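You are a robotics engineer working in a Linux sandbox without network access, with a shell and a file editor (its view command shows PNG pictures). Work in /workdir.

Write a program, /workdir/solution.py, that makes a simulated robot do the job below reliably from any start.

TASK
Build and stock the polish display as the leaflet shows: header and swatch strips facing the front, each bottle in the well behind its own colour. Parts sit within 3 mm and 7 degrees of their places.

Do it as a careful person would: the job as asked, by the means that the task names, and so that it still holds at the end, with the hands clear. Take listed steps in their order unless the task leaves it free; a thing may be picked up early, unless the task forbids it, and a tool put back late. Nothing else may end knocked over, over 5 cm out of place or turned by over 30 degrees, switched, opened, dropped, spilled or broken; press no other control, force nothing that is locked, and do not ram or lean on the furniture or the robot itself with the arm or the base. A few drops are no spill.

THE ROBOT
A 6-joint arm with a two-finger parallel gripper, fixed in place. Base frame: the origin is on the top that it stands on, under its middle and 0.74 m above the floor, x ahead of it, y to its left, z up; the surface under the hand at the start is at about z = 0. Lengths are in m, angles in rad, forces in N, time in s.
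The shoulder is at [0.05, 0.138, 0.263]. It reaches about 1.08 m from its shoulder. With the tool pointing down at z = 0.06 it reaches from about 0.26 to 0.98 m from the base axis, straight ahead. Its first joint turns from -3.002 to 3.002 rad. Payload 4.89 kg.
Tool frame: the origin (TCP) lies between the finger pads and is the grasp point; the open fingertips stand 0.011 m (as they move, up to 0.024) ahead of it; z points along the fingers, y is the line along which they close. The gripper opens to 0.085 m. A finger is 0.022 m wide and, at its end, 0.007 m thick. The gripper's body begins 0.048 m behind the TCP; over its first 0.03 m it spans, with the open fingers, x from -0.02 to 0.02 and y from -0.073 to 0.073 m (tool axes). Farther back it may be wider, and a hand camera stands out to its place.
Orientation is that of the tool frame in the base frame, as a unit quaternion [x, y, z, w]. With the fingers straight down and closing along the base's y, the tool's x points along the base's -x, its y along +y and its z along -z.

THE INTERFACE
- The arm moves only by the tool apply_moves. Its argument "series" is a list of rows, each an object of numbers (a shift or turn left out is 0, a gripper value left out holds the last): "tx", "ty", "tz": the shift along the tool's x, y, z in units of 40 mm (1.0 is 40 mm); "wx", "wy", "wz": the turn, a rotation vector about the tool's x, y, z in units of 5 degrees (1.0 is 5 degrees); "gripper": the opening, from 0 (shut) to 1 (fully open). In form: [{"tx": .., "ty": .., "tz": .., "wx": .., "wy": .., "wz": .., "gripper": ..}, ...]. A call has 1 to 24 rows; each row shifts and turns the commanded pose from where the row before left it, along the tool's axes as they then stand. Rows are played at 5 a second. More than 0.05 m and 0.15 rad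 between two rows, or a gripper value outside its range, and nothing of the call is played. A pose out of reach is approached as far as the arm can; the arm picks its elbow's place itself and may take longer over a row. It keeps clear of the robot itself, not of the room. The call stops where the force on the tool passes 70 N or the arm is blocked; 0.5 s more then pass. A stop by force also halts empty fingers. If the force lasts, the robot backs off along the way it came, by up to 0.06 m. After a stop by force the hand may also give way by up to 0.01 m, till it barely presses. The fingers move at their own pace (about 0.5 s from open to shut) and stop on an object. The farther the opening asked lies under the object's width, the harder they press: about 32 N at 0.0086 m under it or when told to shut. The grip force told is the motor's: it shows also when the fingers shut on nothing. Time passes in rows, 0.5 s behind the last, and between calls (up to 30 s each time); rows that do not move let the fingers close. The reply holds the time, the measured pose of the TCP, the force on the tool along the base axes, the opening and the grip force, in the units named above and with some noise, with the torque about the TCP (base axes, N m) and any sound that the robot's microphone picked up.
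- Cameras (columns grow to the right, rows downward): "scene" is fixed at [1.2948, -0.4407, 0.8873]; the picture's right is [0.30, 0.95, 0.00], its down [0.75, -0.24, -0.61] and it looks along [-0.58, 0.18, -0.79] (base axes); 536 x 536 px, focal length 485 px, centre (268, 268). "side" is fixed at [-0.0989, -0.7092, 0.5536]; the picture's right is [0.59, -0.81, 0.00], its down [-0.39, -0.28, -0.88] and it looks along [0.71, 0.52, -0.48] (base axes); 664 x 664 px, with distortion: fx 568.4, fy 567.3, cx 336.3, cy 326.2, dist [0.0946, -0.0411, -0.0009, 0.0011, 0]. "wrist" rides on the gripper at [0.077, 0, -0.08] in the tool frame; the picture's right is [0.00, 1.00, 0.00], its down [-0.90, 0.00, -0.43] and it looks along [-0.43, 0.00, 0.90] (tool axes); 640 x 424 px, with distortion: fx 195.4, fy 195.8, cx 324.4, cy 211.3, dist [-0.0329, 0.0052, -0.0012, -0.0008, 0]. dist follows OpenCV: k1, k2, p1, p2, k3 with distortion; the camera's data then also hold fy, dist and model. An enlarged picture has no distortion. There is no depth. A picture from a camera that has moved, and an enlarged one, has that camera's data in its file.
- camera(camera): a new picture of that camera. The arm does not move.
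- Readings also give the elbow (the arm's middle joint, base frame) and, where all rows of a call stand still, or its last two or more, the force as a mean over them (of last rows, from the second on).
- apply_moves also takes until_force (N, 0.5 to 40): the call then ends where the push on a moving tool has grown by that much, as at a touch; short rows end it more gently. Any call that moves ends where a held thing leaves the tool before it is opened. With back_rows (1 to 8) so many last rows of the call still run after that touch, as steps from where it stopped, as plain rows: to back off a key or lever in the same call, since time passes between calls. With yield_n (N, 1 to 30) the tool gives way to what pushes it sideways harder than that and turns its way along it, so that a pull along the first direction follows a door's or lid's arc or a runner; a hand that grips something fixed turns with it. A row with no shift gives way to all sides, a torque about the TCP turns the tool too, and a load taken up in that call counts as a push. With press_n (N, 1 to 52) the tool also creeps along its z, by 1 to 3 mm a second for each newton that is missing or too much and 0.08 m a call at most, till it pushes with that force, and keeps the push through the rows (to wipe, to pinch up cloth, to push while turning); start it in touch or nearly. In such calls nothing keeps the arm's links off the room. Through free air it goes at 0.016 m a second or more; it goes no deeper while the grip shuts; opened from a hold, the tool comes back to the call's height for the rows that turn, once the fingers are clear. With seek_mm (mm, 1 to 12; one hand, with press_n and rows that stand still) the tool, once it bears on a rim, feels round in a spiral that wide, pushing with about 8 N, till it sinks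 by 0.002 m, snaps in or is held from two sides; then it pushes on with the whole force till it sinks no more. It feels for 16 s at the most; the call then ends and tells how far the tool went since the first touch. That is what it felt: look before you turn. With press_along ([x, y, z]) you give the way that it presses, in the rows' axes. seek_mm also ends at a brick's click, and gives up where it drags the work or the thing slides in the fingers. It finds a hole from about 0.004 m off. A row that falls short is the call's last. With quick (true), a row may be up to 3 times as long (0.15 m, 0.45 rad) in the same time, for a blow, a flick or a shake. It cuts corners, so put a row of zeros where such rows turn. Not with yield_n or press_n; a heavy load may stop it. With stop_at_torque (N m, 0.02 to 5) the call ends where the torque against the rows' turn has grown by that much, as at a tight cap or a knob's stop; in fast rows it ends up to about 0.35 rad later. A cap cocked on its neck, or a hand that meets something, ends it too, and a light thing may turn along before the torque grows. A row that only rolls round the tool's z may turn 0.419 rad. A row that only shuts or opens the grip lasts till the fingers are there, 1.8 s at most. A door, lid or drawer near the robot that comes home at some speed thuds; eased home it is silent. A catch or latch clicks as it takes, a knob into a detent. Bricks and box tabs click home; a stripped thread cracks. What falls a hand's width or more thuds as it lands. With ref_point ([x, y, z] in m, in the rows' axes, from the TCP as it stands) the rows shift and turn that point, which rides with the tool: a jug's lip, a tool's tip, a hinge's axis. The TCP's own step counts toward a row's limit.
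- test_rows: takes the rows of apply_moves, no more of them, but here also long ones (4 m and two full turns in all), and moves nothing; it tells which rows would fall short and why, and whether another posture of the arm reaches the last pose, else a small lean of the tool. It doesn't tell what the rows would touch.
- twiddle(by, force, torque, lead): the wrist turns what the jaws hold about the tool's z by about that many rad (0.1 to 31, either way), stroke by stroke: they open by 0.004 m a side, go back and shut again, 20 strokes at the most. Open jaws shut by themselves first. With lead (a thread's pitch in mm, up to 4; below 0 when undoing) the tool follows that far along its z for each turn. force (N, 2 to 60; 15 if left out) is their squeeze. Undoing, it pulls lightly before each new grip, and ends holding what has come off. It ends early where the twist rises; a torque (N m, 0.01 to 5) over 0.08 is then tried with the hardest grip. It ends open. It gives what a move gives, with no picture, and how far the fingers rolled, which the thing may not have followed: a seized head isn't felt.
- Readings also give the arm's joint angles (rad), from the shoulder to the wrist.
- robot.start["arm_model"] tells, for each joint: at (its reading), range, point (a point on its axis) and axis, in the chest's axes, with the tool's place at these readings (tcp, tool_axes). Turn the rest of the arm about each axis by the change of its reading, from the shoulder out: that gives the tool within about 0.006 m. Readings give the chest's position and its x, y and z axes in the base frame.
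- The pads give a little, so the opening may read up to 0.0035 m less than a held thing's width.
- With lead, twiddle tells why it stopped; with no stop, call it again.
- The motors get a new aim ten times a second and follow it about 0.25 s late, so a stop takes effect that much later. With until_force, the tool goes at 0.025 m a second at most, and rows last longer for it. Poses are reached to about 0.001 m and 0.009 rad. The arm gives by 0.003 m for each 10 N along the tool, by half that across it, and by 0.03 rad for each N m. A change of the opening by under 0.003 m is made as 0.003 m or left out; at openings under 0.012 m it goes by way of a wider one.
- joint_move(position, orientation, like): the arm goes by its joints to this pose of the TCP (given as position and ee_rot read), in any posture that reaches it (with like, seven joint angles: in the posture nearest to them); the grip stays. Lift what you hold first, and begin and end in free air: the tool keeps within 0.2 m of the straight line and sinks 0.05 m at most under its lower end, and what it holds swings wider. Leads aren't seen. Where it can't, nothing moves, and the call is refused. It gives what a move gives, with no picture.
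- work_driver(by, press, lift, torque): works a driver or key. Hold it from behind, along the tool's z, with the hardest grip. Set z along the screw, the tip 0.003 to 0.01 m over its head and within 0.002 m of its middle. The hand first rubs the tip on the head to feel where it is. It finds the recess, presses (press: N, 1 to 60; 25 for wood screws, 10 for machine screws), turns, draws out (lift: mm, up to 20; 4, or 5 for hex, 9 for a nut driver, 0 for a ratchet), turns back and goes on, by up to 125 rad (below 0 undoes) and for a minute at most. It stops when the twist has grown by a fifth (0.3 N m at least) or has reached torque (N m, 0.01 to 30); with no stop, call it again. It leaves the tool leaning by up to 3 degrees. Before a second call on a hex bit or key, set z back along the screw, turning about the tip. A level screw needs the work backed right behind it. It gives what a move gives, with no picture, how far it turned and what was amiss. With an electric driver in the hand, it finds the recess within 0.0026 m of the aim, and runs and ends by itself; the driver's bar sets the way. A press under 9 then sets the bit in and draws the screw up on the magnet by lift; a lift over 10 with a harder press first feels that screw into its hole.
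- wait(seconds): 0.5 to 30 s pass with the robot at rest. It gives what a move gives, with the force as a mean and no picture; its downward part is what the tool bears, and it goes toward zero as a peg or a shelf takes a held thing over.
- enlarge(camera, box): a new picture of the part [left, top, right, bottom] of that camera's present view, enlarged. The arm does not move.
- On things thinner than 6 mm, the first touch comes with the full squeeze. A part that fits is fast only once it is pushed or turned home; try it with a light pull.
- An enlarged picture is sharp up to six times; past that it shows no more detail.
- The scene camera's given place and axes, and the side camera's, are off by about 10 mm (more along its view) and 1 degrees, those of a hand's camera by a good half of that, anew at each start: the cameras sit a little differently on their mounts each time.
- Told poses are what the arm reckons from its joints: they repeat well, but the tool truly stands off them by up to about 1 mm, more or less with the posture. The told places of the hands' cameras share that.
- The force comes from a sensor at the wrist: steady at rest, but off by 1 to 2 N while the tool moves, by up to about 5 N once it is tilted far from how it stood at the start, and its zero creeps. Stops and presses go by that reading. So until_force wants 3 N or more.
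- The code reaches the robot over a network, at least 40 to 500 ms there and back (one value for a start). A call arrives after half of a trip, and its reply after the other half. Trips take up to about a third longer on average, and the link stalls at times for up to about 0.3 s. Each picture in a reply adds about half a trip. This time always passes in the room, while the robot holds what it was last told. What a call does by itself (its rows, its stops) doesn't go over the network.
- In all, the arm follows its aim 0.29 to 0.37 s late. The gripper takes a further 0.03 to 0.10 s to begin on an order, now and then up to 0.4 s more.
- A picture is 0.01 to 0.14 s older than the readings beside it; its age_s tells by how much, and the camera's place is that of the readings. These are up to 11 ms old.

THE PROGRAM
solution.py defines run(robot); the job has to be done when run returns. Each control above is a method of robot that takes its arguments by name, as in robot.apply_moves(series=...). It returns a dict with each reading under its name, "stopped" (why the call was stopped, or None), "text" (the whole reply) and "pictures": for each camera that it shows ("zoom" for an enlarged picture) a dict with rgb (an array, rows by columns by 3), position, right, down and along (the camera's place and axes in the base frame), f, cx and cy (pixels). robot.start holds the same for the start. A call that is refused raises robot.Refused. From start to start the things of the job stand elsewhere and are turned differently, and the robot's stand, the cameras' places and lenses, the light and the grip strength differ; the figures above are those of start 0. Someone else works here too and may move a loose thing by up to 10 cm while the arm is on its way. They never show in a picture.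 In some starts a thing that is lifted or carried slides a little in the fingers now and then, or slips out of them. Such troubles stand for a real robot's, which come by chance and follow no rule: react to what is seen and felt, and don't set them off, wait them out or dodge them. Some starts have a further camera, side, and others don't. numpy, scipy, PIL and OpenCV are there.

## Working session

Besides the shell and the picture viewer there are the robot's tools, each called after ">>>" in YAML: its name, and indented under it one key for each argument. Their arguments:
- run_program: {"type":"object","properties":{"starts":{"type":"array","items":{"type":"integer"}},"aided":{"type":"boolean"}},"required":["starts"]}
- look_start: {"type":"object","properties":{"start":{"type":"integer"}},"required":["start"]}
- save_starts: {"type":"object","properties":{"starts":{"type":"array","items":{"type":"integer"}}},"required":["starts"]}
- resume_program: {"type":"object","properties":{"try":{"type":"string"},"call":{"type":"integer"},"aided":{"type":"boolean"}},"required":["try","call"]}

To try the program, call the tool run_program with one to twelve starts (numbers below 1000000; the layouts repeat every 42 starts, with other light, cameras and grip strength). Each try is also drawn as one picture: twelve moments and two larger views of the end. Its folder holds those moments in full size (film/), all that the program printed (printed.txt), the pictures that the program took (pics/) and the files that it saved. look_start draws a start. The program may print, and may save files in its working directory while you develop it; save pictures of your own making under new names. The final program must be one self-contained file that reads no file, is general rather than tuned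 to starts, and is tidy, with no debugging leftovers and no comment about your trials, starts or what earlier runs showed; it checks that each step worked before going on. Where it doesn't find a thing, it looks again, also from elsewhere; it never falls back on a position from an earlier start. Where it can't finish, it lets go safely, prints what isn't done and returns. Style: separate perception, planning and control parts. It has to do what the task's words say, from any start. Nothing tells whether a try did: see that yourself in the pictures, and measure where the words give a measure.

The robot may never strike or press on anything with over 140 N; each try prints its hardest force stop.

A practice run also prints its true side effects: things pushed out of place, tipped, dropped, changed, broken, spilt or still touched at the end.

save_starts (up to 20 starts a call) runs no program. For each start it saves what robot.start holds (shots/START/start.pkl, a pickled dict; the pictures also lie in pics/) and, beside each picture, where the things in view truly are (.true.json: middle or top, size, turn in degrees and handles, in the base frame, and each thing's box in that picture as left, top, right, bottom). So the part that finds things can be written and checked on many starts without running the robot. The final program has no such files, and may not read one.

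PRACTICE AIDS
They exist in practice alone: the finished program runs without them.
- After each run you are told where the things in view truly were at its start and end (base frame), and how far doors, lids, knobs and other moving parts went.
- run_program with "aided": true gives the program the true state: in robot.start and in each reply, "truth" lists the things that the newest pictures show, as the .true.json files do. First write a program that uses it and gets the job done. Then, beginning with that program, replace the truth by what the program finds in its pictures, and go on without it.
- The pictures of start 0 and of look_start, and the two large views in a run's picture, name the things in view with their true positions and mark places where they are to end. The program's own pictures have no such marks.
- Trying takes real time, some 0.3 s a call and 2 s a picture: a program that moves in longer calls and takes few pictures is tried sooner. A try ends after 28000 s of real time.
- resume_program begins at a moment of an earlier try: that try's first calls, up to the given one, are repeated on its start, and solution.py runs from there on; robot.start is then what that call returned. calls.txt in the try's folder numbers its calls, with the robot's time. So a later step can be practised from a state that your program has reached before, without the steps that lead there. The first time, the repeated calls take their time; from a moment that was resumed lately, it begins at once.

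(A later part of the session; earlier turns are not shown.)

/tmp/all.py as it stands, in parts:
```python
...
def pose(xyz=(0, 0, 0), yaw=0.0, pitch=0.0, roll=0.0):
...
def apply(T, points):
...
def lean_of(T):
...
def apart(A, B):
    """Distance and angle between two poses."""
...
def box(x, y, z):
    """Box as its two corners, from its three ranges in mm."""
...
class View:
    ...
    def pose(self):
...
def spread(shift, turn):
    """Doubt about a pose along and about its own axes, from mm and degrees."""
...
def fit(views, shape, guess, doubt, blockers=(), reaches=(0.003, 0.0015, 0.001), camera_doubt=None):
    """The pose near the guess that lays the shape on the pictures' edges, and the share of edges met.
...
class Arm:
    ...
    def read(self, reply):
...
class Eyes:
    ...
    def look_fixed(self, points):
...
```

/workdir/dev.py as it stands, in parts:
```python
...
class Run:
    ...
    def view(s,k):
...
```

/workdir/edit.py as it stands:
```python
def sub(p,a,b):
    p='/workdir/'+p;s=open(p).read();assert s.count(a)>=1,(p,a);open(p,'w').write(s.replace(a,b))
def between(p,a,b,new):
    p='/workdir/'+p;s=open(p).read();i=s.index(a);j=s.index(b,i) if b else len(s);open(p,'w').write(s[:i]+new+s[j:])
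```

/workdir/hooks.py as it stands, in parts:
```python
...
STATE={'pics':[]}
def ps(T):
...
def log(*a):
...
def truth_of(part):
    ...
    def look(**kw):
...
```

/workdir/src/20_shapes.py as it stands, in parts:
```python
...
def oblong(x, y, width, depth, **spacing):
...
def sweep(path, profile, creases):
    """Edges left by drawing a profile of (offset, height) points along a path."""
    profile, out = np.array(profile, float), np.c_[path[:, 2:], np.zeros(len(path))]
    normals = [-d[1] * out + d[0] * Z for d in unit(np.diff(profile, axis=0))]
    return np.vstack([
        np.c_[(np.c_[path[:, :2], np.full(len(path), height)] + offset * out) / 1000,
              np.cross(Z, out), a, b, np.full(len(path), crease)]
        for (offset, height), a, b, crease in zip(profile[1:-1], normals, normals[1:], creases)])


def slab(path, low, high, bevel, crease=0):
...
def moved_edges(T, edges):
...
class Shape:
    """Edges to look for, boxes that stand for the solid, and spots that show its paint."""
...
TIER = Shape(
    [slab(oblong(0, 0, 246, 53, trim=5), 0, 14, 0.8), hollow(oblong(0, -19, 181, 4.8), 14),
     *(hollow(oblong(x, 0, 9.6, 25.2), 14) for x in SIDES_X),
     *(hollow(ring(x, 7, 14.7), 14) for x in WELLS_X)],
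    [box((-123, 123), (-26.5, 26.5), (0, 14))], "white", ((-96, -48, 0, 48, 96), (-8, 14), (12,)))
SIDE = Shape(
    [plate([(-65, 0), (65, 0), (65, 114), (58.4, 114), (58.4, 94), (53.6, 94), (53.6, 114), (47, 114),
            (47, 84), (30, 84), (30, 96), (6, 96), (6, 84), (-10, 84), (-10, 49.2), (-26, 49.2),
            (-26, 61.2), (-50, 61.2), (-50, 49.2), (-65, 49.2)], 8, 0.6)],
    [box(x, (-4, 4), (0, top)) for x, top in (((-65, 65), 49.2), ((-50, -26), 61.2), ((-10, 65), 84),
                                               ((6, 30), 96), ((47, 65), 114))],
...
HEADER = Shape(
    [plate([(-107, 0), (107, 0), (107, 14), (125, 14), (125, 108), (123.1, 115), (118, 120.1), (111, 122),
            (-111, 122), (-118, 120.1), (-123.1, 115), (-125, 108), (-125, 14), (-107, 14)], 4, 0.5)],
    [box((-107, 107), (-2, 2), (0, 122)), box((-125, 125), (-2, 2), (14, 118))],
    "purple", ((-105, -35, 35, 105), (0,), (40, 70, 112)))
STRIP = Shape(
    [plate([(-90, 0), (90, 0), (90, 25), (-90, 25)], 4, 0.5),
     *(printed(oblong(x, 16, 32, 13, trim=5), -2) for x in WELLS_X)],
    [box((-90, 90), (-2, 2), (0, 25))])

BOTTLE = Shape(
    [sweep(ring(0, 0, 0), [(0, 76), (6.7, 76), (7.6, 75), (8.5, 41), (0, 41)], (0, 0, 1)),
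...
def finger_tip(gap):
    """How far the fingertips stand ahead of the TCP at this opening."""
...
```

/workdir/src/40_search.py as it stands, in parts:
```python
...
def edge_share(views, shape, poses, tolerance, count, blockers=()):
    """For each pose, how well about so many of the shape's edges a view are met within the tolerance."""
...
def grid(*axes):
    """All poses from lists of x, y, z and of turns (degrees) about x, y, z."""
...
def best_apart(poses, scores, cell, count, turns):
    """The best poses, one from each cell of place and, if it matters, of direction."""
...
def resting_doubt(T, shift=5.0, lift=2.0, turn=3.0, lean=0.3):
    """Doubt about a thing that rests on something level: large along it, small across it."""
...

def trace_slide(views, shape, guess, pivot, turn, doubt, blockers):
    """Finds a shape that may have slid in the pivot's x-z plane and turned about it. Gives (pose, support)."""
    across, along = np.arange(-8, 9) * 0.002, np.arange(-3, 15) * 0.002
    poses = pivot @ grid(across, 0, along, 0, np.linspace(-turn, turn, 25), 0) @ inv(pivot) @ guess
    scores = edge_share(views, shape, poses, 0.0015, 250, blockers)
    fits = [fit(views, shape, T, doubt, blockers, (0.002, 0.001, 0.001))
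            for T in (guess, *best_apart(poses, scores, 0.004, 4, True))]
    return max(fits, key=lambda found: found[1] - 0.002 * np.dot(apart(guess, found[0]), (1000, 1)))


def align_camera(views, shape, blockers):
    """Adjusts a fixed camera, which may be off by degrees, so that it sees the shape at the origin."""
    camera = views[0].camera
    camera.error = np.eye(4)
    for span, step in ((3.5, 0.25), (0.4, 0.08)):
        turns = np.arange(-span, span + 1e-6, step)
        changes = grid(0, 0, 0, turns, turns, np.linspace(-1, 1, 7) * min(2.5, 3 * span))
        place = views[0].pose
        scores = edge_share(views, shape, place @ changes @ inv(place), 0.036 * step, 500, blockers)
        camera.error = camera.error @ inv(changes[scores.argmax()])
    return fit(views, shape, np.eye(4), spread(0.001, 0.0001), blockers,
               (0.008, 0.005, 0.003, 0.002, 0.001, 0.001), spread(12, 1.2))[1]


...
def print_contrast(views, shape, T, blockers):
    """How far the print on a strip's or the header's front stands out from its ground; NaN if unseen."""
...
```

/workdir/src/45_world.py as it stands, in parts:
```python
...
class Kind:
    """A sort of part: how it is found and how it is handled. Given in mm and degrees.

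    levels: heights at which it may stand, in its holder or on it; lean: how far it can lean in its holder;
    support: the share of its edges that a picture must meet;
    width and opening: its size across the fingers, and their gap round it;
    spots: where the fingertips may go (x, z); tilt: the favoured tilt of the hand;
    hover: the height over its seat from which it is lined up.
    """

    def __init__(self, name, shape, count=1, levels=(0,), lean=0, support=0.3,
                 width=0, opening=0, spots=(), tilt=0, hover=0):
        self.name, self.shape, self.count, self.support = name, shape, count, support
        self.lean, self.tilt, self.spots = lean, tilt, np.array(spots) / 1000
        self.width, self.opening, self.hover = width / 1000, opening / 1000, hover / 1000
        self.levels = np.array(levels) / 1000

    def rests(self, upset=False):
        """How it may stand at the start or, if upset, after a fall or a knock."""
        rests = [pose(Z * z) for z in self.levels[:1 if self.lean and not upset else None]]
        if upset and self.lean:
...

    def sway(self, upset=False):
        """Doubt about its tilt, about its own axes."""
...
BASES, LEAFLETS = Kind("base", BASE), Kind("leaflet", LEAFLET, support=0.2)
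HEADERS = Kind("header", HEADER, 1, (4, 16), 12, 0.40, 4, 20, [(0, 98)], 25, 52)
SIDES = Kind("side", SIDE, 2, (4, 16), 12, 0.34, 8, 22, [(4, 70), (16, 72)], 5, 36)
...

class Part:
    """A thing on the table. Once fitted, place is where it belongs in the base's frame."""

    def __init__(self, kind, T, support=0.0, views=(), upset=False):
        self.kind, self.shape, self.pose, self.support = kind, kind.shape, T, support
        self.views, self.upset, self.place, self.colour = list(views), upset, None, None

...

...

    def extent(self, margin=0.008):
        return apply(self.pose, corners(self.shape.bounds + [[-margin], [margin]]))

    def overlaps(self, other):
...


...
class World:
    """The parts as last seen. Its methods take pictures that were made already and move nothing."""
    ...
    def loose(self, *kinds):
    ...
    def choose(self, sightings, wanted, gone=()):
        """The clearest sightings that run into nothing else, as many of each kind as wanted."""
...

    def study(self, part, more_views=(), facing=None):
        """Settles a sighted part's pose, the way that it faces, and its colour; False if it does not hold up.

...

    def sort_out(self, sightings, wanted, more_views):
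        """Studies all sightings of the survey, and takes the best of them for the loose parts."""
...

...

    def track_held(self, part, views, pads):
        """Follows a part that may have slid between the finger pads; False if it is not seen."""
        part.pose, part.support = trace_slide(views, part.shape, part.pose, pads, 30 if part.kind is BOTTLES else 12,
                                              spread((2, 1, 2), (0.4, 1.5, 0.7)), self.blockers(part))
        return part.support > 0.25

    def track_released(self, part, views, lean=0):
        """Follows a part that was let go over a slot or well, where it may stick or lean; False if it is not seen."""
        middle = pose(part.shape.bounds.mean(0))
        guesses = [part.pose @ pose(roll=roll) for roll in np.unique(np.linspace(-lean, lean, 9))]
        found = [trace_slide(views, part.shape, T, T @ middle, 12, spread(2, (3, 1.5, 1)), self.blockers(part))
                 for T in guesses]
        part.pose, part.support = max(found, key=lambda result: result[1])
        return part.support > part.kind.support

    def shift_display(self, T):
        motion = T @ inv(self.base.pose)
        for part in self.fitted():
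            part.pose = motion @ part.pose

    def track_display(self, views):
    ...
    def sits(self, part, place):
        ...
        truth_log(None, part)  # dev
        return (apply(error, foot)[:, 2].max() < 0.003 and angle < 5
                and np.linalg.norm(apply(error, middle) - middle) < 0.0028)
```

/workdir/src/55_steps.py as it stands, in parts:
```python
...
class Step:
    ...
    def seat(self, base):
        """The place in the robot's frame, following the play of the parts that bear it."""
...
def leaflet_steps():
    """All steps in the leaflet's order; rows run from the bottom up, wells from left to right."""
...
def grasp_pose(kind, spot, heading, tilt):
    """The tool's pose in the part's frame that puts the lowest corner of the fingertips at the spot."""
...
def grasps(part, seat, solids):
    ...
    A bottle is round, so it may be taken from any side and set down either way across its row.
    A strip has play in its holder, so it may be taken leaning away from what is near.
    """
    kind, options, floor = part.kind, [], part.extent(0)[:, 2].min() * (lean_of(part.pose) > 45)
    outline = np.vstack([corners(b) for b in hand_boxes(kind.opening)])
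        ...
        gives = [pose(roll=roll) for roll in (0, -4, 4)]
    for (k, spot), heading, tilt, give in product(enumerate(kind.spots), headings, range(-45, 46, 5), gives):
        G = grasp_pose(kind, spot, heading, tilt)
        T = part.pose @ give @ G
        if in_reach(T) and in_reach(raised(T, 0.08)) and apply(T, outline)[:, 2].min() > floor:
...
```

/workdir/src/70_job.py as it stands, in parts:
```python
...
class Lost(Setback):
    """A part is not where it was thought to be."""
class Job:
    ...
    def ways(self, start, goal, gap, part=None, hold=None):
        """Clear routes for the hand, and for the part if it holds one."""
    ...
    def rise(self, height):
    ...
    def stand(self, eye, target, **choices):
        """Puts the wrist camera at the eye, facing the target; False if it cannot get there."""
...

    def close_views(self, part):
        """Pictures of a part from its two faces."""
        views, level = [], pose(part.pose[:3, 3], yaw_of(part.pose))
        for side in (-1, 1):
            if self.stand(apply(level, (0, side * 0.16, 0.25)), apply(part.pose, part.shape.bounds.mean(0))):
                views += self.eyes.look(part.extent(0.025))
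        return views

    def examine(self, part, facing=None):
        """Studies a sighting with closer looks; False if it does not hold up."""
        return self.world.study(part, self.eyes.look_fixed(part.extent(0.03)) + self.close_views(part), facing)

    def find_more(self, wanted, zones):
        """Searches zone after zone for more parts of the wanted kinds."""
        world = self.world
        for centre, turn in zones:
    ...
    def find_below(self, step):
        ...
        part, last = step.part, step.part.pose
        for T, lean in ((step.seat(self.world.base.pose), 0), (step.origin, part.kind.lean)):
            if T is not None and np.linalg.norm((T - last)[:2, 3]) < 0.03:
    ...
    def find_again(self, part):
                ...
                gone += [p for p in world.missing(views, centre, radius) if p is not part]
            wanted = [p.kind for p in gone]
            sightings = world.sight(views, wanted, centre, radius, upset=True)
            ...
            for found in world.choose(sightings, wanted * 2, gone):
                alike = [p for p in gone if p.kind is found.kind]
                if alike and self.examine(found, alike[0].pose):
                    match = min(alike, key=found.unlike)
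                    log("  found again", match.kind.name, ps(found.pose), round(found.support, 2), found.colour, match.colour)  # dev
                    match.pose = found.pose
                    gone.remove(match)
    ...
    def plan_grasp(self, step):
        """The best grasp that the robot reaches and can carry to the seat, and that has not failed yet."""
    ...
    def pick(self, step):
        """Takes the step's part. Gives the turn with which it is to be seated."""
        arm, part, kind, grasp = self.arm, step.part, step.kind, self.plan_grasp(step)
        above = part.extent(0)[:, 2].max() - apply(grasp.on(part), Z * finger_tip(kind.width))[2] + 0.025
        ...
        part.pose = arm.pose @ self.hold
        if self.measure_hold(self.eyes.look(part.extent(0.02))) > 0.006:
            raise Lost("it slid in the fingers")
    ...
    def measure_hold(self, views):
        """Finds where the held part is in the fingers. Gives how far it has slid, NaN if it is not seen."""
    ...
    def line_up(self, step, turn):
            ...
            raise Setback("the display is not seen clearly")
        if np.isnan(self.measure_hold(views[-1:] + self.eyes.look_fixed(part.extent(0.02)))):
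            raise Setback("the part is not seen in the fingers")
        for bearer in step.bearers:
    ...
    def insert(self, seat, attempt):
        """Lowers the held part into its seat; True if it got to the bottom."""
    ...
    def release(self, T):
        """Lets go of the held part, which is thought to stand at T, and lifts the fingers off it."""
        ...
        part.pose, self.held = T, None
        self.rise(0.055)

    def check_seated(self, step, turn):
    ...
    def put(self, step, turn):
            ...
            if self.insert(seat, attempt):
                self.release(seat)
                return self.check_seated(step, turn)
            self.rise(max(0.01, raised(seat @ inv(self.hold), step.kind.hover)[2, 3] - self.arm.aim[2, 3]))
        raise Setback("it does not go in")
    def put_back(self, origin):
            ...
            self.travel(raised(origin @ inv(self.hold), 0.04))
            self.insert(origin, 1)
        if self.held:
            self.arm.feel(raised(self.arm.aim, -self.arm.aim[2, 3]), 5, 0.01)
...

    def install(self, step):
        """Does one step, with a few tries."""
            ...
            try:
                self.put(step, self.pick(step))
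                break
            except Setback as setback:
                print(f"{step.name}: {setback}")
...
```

```bash
cd /workdir && cp -r src /tmp/src_020 && cat > /tmp/e5.py <<'EOF'
import sys;sys.path.insert(0,'/workdir')
from edit import *
S='src/20_shapes.py';R='src/40_search.py';W='src/45_world.py';P='src/55_steps.py';J='src/70_job.py'
# shape
sub(S,'BOTTLE = Shape(','''# A strip of which it is not known which way round it is, with its length upright. Its ends are sampled densely.
PLANK = Shape(
    [moved_edges(pose(roll=90), slab(path, -2, 2, 0.5, crease=1))
     for path in (oblong(0, 90, 25, 180, step=14), [s for s in oblong(0, 90, 25, 180, step=2.5) if s[3]])],
    [box((-12.5, 12.5), (-2, 2), (0, 180))])
STRIP_IN_PLANK = [pose(Z * 0.09, yaw, pitch) @ pose(Z * -0.0125) for yaw in (0, 180) for pitch in (-90, 90)]

BOTTLE = Shape(''')
sub(S,'''    profile, out = np.array(profile, float), np.c_''','''    path, profile = np.array(path), np.array(profile, float)
    out = np.c_''')
between(R,'def trace_slide','def align_camera','''def trace(views, shape, guess, poses, doubt, blockers):
    """Finds a shape at the guess or, if that fits clearly better, near one of the poses. Gives (pose, support)."""
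    scores = edge_share(views, shape, poses, 0.0015, 250, blockers)
    fits = [fit(views, shape, T, doubt, blockers, (0.002, 0.001, 0.001))
            for T in (guess, *best_apart(poses, scores, 0.003, 6, True))]
    return max(fits, key=lambda found: found[1] - 0.004 * np.dot(apart(guess, found[0]), (1000, 0.5)))


''')
between(W,'    levels: heights','    support: the share','''    levels: heights at which it may stand, in its holder or on it;
    lean and play: how far it can lean in its holder, and in its seat;
''')
sub(W,'levels=(0,), lean=0, support=0.3,','levels=(0,), lean=0, play=0, support=0.3,')
sub(W,'self.lean, self.tilt, self.spots = lean, tilt,','self.lean, self.play, self.tilt, self.spots = lean, play, tilt,')
sub(W,'''        rests = [pose(Z * z) for z in self.levels[:1''','''        if self.shape is PLANK:
            return [pose(Z * z, roll=90) @ pose(-PLANK.bounds.mean(0)) for z in self.levels]
        rests = [pose(Z * z) for z in self.levels[:1''')
between(W,'HEADERS = Kind','class Part','''HEADERS = Kind("header", HEADER, 1, (4, 16), 12, 2.5, 0.40, 4, 20, [(0, 98)], 25, 52)
SIDES = Kind("side", SIDE, 2, (4, 16), 12, 2, 0.34, 8, 22, [(4, 70), (16, 72)], 5, 36)
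TIERS = Kind("tier", TIER, 2, (2, 17), 0, 0, 0.38, 53, 61, [(0, 1.5), (-20, 1.5), (20, 1.5)], 0, 56)
BOTTLES = Kind("bottle", BOTTLE, 12, (3, 17), 0, 0, 0.35, 16.8, 32, [(0, 48)], 10, 88)
STRIPS = Kind("strip", STRIP, 3, (4, 10), 18, 0, 0.45, 4, 16, [(0, 13)], 10, 30)
PLANKS = Kind("fallen strip", PLANK, 3, (4, 17, 71, 106), 8, 8, 0.45, 25, 40, [(-5.8, 82), (5.8, 82)], -45, 30)
LOOSE_KINDS = (HEADERS, SIDES, TIERS, BOTTLES, STRIPS, PLANKS)


''')
between(W,'        self.kind, self.shape, self.pose, self.support','    def extent','''        self.kind, self.pose, self.support = kind, T, support
        self.views, self.upset, self.place, self.colour = list(views), upset, None, None

    @property
    def shape(self):
        return self.kind.shape

    @property
    def forms(self):
        """The kinds as which it may turn up after a fall."""
        return (STRIPS, PLANKS) if self.kind in (STRIPS, PLANKS) else (self.kind,)

    @property
    def way_up(self):
        """The direction in which it comes free: along its most upright axis if it can lean, else straight up."""
        axis = self.pose[:3, np.abs(self.pose[2, :3]).argmax()]
        return axis * np.sign(axis[2]) if self.kind.lean else Z

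    def unlike(self, other):
        """How different two parts are: by colour if they have one, else by place."""
        if self.colour is None:
            return apart(self.pose, other.pose)[0]
        change = self.colour - other.colour
        return np.linalg.norm(change - 0.5 * change.mean())

''')
between(W,'    def study','    def sort_out','''    def face_print(self, part, ways, views, blockers):
        """Gives a strip or the header the one of these poses at which its print shows; False if it has none."""
        marks = np.nan_to_num([print_contrast(views, part.shape, T, blockers) for T in ways], nan=0.25)
        part.pose, part.support = fit(views, part.shape, ways[marks.argmax()], spread(1, 0.5), blockers)
        if part.upset: log("  print", marks)  # dev
        return marks.max() > 0.2

    def study(self, part, more_views=()):
        """Settles a sighted part's pose, the way that it faces, and its colour; False if it does not hold up."""
        views = [*part.views, *more_views]
        blockers = self.blockers(part, *(p for p in self.loose(*part.forms) if part.overlaps(p)))
        top = pose(part.shape.bounds[1] * Z)
        rolls = range(-24, 25, 6) if part.upset and part.kind is STRIPS else (0,)
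        fits = [fit(views, part.shape, T, resting_doubt(T, lean=part.kind.sway(part.upset)), blockers)
                for T in (part.pose @ top @ pose(roll=roll) @ inv(top) for roll in rolls)]
        part.pose, part.support = max(fits, key=lambda found: found[1])
        real = part.extent(0)[:, 2].min() > -0.003
        if part.kind in (STRIPS, HEADERS):
            real &= self.face_print(part, [part.pose, part.pose @ pose(yaw=180)], views, blockers)
        if part.kind in (STRIPS, BOTTLES):
            part.colour = (strip_colour if part.kind is STRIPS else lacquer_colour)(views, part.pose, blockers)
            real &= np.isfinite(part.colour).all()
        if part.upset: log("  study", part.kind.name, ps(part.pose), part.support, real, part.colour)  # dev
        part.support *= real
        return part.support > part.kind.support

    def read_plank(self, part, views):
        """Tells which way round a strip is that was stood on end; False if it does not stand there."""
        if not self.track_released(part, views, PLANKS.play):
            return False
        log("  plank", ps(part.pose), part.support)  # dev
        strip = Part(STRIPS, part.pose, upset=True)
        if self.face_print(strip, [part.pose @ T for T in STRIP_IN_PLANK], views, self.blockers(part)):
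            part.kind, part.pose = STRIPS, strip.pose
        return part.kind is STRIPS

''')
between(W,'    def track_held','    def shift_display','''    def track_held(self, part, views, pads):
        """Follows a part that may have slid and turned between the finger pads; False if it is not seen."""
        turns = np.linspace(-1, 1, 25) * (30 if part.kind is BOTTLES else 12)
        slides = grid(np.arange(-8, 9) * 0.002, 0, np.arange(-3, 15) * 0.002, 0, turns, 0)
        part.pose, part.support = trace(views, part.shape, part.pose, pads @ slides @ inv(pads) @ part.pose,
                                        spread((2, 1, 2), (0.4, 1.5, 0.7)) if part.kind is not PLANKS
                                        else spread((1, 2, 2), (1.5, 0.4, 0.7)), self.blockers(part))
        return part.support > 0.25

    def track_released(self, part, views, lean):
        """Follows a part that was let go over a slot or well, where it may stick or lean; False if it is not seen."""
        middle = pose(part.shape.bounds.mean(0))
        rolls = grid(0, 0, 0, np.linspace(-lean, lean, 1 + 2 * min(6, int(lean))), 0, 0)
        slides = grid(np.arange(-4, 5) * 0.002, 0, np.arange(-1, 12) * 0.002, 0, np.arange(-5, 6) * 2, 0)
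        poses = part.pose @ rolls[:, None] @ middle @ slides @ inv(middle)
        part.pose, part.support = trace(views, part.shape, part.pose, poses.reshape(-1, 4, 4),
                                        spread(2, (3, 1.5, 1)), self.blockers(part))
        return part.support > part.kind.support

''')
sub(W,'''        return (apply(error, foot)[:, 2].max() < 0.003 and angle < 5''','''        return (part.kind is not PLANKS and apply(error, foot)[:, 2].max() < 0.003 and angle < 5''')
# planning
sub(P,'''    A strip has play in its holder, so it may be taken leaning away from what is near.
''','''    A strip has play in its holder, so it may be taken leaning away from what is near.
    A fallen strip is taken by its long edges, and either end of it may go down.
''')
sub(P,'''    for (k, spot), heading, tilt, give in product(enumerate(kind.spots), headings, range(-45, 46, 5), gives):
        G = grasp_pose(kind, spot, heading, tilt)
''','''    elif kind is PLANKS:
        gives, seat_turns = [np.eye(4), pose(PLANK.bounds[1] * Z, pitch=180)], (0, 180)
    for (k, spot), heading, tilt, give in product(enumerate(kind.spots), headings, range(-45, 46, 5), gives):
        G = pose(yaw=90 * (kind is PLANKS)) @ grasp_pose(kind, spot, heading, tilt)
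''')
# job
between(J,'    def close_views','    def find_more','''    def close_views(self, part):
        """Pictures of a part from its two faces."""
        views, middle = [], apply(part.pose, part.shape.bounds.mean(0))
        level = pose((*middle[:2], part.pose[2, 3]), np.degrees(np.arctan2(part.pose[1, 1], part.pose[0, 1])))
        for side in (-1, 1):
            if self.stand(apply(level, (side * 0.16, 0, 0.25)), middle):
                views += self.eyes.look(part.extent(0.025))
        return views

    def examine(self, part, gone=()):
        """Studies a sighting with closer looks; False if it does not hold up or is a part that is known already."""
        views = self.eyes.look_fixed(part.extent(0.03)) + self.close_views(part)
        return self.world.study(part, views) and bool(self.world.choose([part], [part.kind], gone))

''')
sub(J,'((step.seat(self.world.base.pose), 0), (step.origin','((step.seat(self.world.base.pose), part.kind.play), (step.origin')
sub(J,'wanted = [p.kind for p in gone]','wanted = [kind for p in gone for kind in p.forms]')
sub(J,'''                alike = [p for p in gone if p.kind is found.kind]
                if alike and self.examine(found, alike[0].pose):''','''                alike = [p for p in gone if found.kind in p.forms]
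                if alike and self.examine(found, gone):''')
sub(J,'match.pose = found.pose','match.kind, match.pose = found.kind, found.pose')
sub(J,'step.part, step.kind, self.plan_grasp(step)','step.part, step.part.kind, self.plan_grasp(step)')
sub(J,'''        if self.measure_hold(self.eyes.look(part.extent(0.02))) > 0.006:''','''        if self.measure_hold(self.eyes.look(part.extent(0.02)) + self.eyes.look_fixed(part.extent(0.02))) > 0.008:''')
sub(J,'''        self.rise(0.055)
''','''        self.rise(max(0.055, part.extent(0.02)[:, 2].max() - apply(arm.pose, Z * finger_tip(arm.gap))[2]))
''')
sub(J,'eyes.look_fixed(part.extent(0.02)))\n                and world.sits','eyes.look_fixed(part.extent(0.02)), part.kind.play)\n                and world.sits')
sub(J,'''                self.release(seat)
                return self.check_seated(step, turn)
''','''                return self.release(seat)
''')
sub(J,'step.kind.hover)[2, 3]','self.held.kind.hover)[2, 3]')
sub(J,'''            self.insert(origin, 1)
''','''            if lean_of(origin) < 30:
                self.insert(origin, 1)
''')
sub(J,'''    def install(self''','''    def stand_up(self, step):
        """Stands a fallen strip on end in its slot, so that it can be taken by its faces again."""
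        part = step.part
        if lean_of(part.pose) > 30:
            self.put(step, self.pick(step))
        if not self.world.read_plank(part, self.close_views(part)):
            raise Lost("it does not stand on end")

    def install(self''')
sub(J,'''                self.put(step, self.pick(step))
                break
''','''                if part.kind is PLANKS:
                    self.stand_up(step)
                turn = self.pick(step)
                self.put(step, turn)
                self.check_seated(step, turn)
                break
''')
EOF
python /tmp/e5.py; python build.py hooks.py; cat > /tmp/b1.py <<'EOF'
exec(open('/workdir/dev.py').read())
def world_at(R,k):
    w=World();K={k.name:k for k in (BASES,*LOOSE_KINDS)}
    for n,T,pl in R.log[k-1]['parts']:
        p=Part(K[n],T);p.place=pl;w.parts.append(p)
    w.base=w.parts[0];return w
def truth(R,k,p):
    STATE['truth']={'a':R.log[k-1]['truth']};return truth_of(p)
if __name__=='__main__':
  # header at its seat: quick check and close look
  for s in (7,13,21,16,18,25,29):
    R=Run('020_start%d'%s)
    ks=[k+1 for k,L in enumerate(R.log) if L['tag']=='check_seated' and sum(p[2] is not None for p in L['parts'])==20]
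    ks=[k for k in ks if k<ks[0]+4][1:]
    kk=[k for k in (ks[-1]+1,ks[-1]+2) if k<=len(R.log) and R.log[k-1]['tag']=='close_views']
    for K in (ks,kk):
        if not K: continue
        w=world_at(R,K[0]);p=w.loose(HEADERS)[0];p.pose=w.base.pose@leaflet_steps()[-1].place;T=p.pose;t=time.time()
        w.track_released(p,[R.view(k) for k in K],2.5);print(s,[R.log[k-1]['camera'] for k in K],ps(inv(T)@p.pose),round(p.support,2),truth(R,K[-1],p)[1:],'%.1fs'%(time.time()-t))
EOF
python /tmp/b1.py
```

```text
7 ['wrist', 'scene', 'side'] (-0.1 0.8 -0.3 | -0.09 -0.01 2.44) 0.58 (array([-0.37,  0.66,  0.29]), 'yaw -0.3', 'tilt', 3) 1.3s
7 ['wrist', 'wrist'] (0.3 1.3 -0.1 | 0.03 -0.11 2.74) 0.69 (array([-0.61,  0.52,  0.2 ]), 'yaw -0.4', 'tilt', 3) 0.6s
13 ['wrist', 'scene'] (0.2 -0.9 -0.8 | 0.18 -0.09 -3.07) 0.63 (array([-0.39,  0.  ,  0.62]), 'yaw -0.4', 'tilt', 3) 0.7s
13 ['wrist', 'wrist'] (0.3 -0.0 -0.4 | 0.15 -0.13 -2.54) 0.71 (array([-0.56, -0.24,  0.16]), 'yaw -0.3', 'tilt', 3) 0.6s
21 ['wrist', 'scene', 'side'] (0.5 1.9 -0.7 | 0.10 -0.11 2.03) 0.6 (array([-0.4 ,  0.12,  0.11]), 'yaw 0.1', 'tilt', 2) 1.0s
21 ['wrist', 'wrist'] (0.0 1.4 -1.0 | 0.16 0.01 2.13) 0.77 (array([-0.26,  0.54,  0.41]), 'yaw 0.1', 'tilt', 2) 0.6s
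16 ['wrist', 'scene', 'side'] (1.7 -0.5 1.4 | -0.13 -0.06 -2.19) 0.62 (array([-0.4 ,  0.01, -1.25]), 'yaw -0.3', 'tilt', 2) 1.1s
16 ['wrist', 'wrist'] (1.7 0.3 0.6 | 0.10 -0.17 -2.16) 0.68 (array([-0.59, -0.98, -0.46]), 'yaw -0.5', 'tilt', 2) 0.6s
18 ['wrist', 'scene'] (0.1 0.9 0.1 | 0.15 -0.07 1.94) 0.66 (array([ 0.2 ,  0.11, -0.49]), 'yaw 0.1', 'tilt', 2) 0.7s
18 ['wrist', 'wrist'] (-0.3 1.1 -0.5 | 0.16 -0.06 2.01) 0.75 (array([ 0.21, -0.12,  0.12]), 'yaw 0.2', 'tilt', 2) 0.7s
25 ['wrist', 'scene'] (0.7 0.3 0.3 | 0.12 -0.09 2.68) 0.61 (array([-0.25,  0.28, -0.2 ]), 'yaw 0.5', 'tilt', 3) 0.7s
25 ['wrist', 'wrist'] (0.5 1.0 -0.2 | 0.19 -0.09 2.80) 0.7 (array([-0.12,  0.07,  0.3 ]), 'yaw 0.4', 'tilt', 3) 0.6s
29 ['wrist', 'scene'] (-0.9 0.6 -0.9 | 0.16 0.04 0.12) 0.65 (array([-0.43,  0.26,  1.16]), 'yaw -0.4', 'tilt', 0) 0.7s
```

```bash
cd /workdir && ls && wc -l src/* && cat build.py hooks.py hooks2.py edit.py dev.py
```

```text
aided.py
build.py
cal0.py
cal1.py
cal2.py
crop.py
dev.py
edit.py
epi.py
fitdev.py
hooks.py
hooks2.py
meas.py
mont.py
o2.py
o3.py
pics
plancheck.py
probe_lib.py
runs
shots
solution.py
src
start0
tab.py
vv.py
x0.pkl
x1.pkl
   16 src/00_head.py
   93 src/10_geometry.py
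  164 src/20_shapes.py
  174 src/30_vision.py
  217 src/40_search.py
  268 src/45_world.py
   94 src/50_plan.py
  154 src/55_steps.py
   99 src/60_arm.py
  431 src/70_job.py
 1710 total
import glob,sys,re
def source(dev=(),upto='99'):
    fs=[f for f in sorted(glob.glob('/workdir/src/*.py')) if f.split('/')[-1][:2]<=upto]
    s='\n'.join(open(f).read() for f in fs)
    if not dev: return ''.join(l for l in s.splitlines(True) if not l.rstrip().endswith('# dev'))
    return s+'\n'+'\n'.join(open(f).read() for f in dev)
if __name__=='__main__':
    open('/workdir/solution.py','w').write(source(sys.argv[1:]))
import time,pickle,atexit
np.set_printoptions(precision=2,suppress=True,linewidth=170,legacy='1.25')
STATE={'pics':[]}
def ps(T):
    e=Rotation.from_matrix(T[:3,:3]).as_euler('ZYX',degrees=True)
    return '(%.1f %.1f %.1f | %.1f %.1f %.1f)'%(*(T[:3,3]*1000),*e)
def log(*a):
    if 'out' in STATE: print('%4.0f #%d'%(STATE['job'].arm.reply['time_s'],len(STATE['pics'])),*[round(x,4) if isinstance(x,float) else x for x in a],flush=True,file=STATE['out'])
def truth_of(part):
    tr=STATE.get('truth')
    if not tr: return
    T=part.pose;c=apply(T,part.shape.bounds.mean(0));size=sorted(part.shape.bounds[1]-part.shape.bounds[0])
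    same=[t for t in tr.values() for t in t if np.allclose(sorted(t['size']),size,atol=0.002)]
    if same:
        t=min(same,key=lambda t:np.linalg.norm(t['centre']-c))
        if np.linalg.norm(t['centre']-c)<0.025: return t['name'].split()[0],(t['centre']-c)@T[:3,:3]*1000,'yaw %.1f'%wrap(t['yaw']-yaw_of(T)),'tilt',t['tilt']
def truth_log(job,part):
    t=truth_of(part)
    if t: log('    truth',*t)
def DEV(job,robot):
    import sys
    STATE['out']=open('log.txt','w');STATE['job']=job
    enlarge=robot.enlarge
    def look(**kw):
        r=enlarge(**kw);j=job
        if 'truth' in r:
            tr=r['truth'] if isinstance(r['truth'],list) else r['truth']['things']
            STATE.setdefault('truth',{})[kw['camera']]=tr
            for t in tr:
                old=STATE.setdefault('where',{}).setdefault(t['name'],[]);c=np.array(t['centre'])
                if not any(np.linalg.norm(c-o)<0.008 for o in old):
                    old.append(c)
                    if 'surveyed' in STATE and not any(np.linalg.norm(apply(p.pose if p is not j.held else j.arm.pose@j.hold,p.shape.bounds.mean(0))-c)<0.012 for p in j.world.parts): log('    TRUTH elsewhere',t['name'],t['centre'],t['yaw'],t['tilt'])
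                if t['tilt']>3 and STATE.setdefault('tilted',{}).get(t['name'])!=t['tilt']:
                    STATE['tilted'][t['name']]=t['tilt'];log('    TRUTH tilt',t['name'],t['centre'],t['yaw'],t['tilt'])
        f=sys._getframe(1);names=[]
        while f: names.append(f.f_code.co_name);f=f.f_back
        tag=[n for n in names if n not in('look','look_fixed','<listcomp>','<genexpr>','<dictcomp>')][0]
        STATE['pics'].append(dict(tag=tag,camera=kw['camera'],tool=j.arm.pose,gap=j.arm.gap,held=j.held and j.world.parts.index(j.held),hold=j.hold,errors={n:c.error for n,c in j.eyes.cameras.items()},leaflet=j.world.leaflet and j.world.leaflet.pose,parts=[(p.kind.name,p.pose,p.place) for p in j.world.parts],truth=STATE.get('truth',{}).get(kw['camera']),pic={k:v for k,v in r['pictures']['zoom'].items() if k!='rgb'}))
        if kw['camera']=='wrist':STATE['pics'][-1]['pic']['position']=(j.arm.pose@j.eyes.mount)[:3,3]
        return r
    robot.enlarge=look
    survey,build=job.survey,job.build
    def surveyed():
        survey();w=job.world
        log('SURVEY base',ps(w.base.pose),round(w.base.support,2),'leaflet',w.leaflet and (ps(inv(w.base.pose)@w.leaflet.pose),round(w.leaflet.support,2)),job.eyes.fixed)
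        for n,c in job.eyes.cameras.items(): log('  cam',n,as_twist(c.error)*np.repeat([1e3,57.3],3))
        for p in w.parts[1:]: log('  part',p.kind.name,ps(p.pose),round(p.support,2),p.colour if p.colour is not None else '',*(truth_of(p) or ()))
        STATE['surveyed']=[(p.kind.name,p.pose,p.colour) for p in w.parts]
        if 'AFTER_SURVEY' in globals(): AFTER_SURVEY(job)
    def built():
        try: build()
        except Setback: raise
        except Exception: FINISH(job);raise
    job.survey,job.build=surveyed,built
    return job
def FINISH(job):
    log('END',[s.name for s in job.steps if not s.done])
    pickle.dump(dict(pics=STATE['pics'],colours=STATE.get('colours'),surveyed=STATE.get('surveyed'),errors={n:c.error for n,c in job.eyes.cameras.items()},leaflet=job.world.leaflet and job.world.leaflet.pose,final=[(s.name,s.part and s.part.pose,s.place) for s in job.steps],base=job.world.base and job.world.base.pose),open('log.pkl','wb'));STATE['out'].close()
def AFTER_SURVEY(job):
    if STATE['mode'] & 2:
        w=job.world;log('HOOK displaced belief of base')
        w.shift_display(pose((0.05,0.03,0))@w.base.pose@pose(yaw=9))
_DEV=DEV
def DEV(job,robot):
    STATE['mode']=int(robot.start['pictures']['scene']['rgb'].sum())%4
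    job=_DEV(job,robot)
    if STATE['mode'] & 1: job.eyes.fixed=['scene'];log('HOOK no side camera')
    return job
def sub(p,a,b):
    p='/workdir/'+p;s=open(p).read();assert s.count(a)>=1,(p,a);open(p,'w').write(s.replace(a,b))
def between(p,a,b,new):
    p='/workdir/'+p;s=open(p).read();i=s.index(a);j=s.index(b,i) if b else len(s);open(p,'w').write(s[:i]+new+s[j:])
import pickle,time,json,glob,os,sys
sys.path.insert(0,'/workdir')
from build import source
_s=source(['/workdir/hooks.py']);exec(compile(_s,'/tmp/all.py','exec'));open('/tmp/all.py','w').write(_s)
from vv import sheet
np.set_printoptions(precision=2,suppress=True,linewidth=170,legacy='1.25')
def overlay(view,items,scale=1.5,gamma=0.8,blockers=()):
    im=cv2.resize((255*(view.rgb/255.)**gamma).astype(np.uint8),None,fx=scale,fy=scale,interpolation=cv2.INTER_CUBIC)
    for shape,T in items:
        E=shape.edges[visible(view,shape,T,blockers)]
        for p in view.project(apply(T,E[:,:3])):cv2.circle(im,tuple(((p+.5)*scale*16-8).astype(int).tolist()),12,(0,255,0),-1,cv2.LINE_AA,4)
    return im
def ps(T):
    e=Rotation.from_matrix(T[:3,:3]).as_euler('ZYX',degrees=True)
    return '(%.1f %.1f %.1f | %.2f %.2f %.2f)'%(*(T[:3,3]*1000),*e)
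def stpose(st):return frame(Rotation.from_quat(st['ee_rot']).as_matrix(),st['position'])
SH=dict(leaflet=LEAFLET,base=BASE,side=SIDE,tier=TIER,header=HEADER,cream=STRIP,silver=STRIP,gold=STRIP,strip=STRIP)
def shape_of(n):return SH.get(n.split()[-1],SH.get(n.split()[0],BOTTLE))
class Run:
    def __init__(s,name):
        s.dir=glob.glob(f'/workdir/runs/{name}*')[0];s.all=pickle.load(open(s.dir+'/log.pkl','rb'));s.log=s.all if isinstance(s.all,list) else s.all['pics']
        s.files=sorted(glob.glob(s.dir+'/pics/*zoom*.png'),key=lambda f:int(os.path.basename(f).split('_')[0]))
        s.cams={}
        for f in glob.glob(s.dir+'/pics/000_*.png'):
            n=f.split('_')[-1][:-4];j=json.load(open(f[:-4]+'.json'));j['rgb']=cv2.imread(f)[...,::-1];s.cams[n]=Camera(n,j)
        for n,e in ({'wrist':s.log[-1]['error']} if isinstance(s.all,list) else s.all['errors']).items(): s.cams[n].error=e
    def view(s,k):
        "k counts from 1"
        L=s.log[k-1];h=hand_boxes(L['gap'])
        return View(s.cams[L['camera']],dict(L['pic'],rgb=cv2.imread(s.files[k-1])[...,::-1].copy()),[(L['tool'],h[:-1] if L['camera']=='wrist' else h)])
def crop(view,items,pts,scale=4,gamma=0.8,blockers=()):
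    uv=view.project(pts);lo=np.clip(uv.min(0),0,view.size).astype(int);hi=np.clip(uv.max(0),0,view.size).astype(int)
    return overlay(view,items,scale,gamma,blockers)[lo[1]*scale:hi[1]*scale,lo[0]*scale:hi[0]*scale]
def strip_of(ims,out='/tmp/m.png'):
    H=max(i.shape[0] for i in ims)
    cv2.imwrite(out,np.hstack([np.pad(i,((0,H-i.shape[0]),(0,6),(0,0))) for i in ims])[...,::-1])
```

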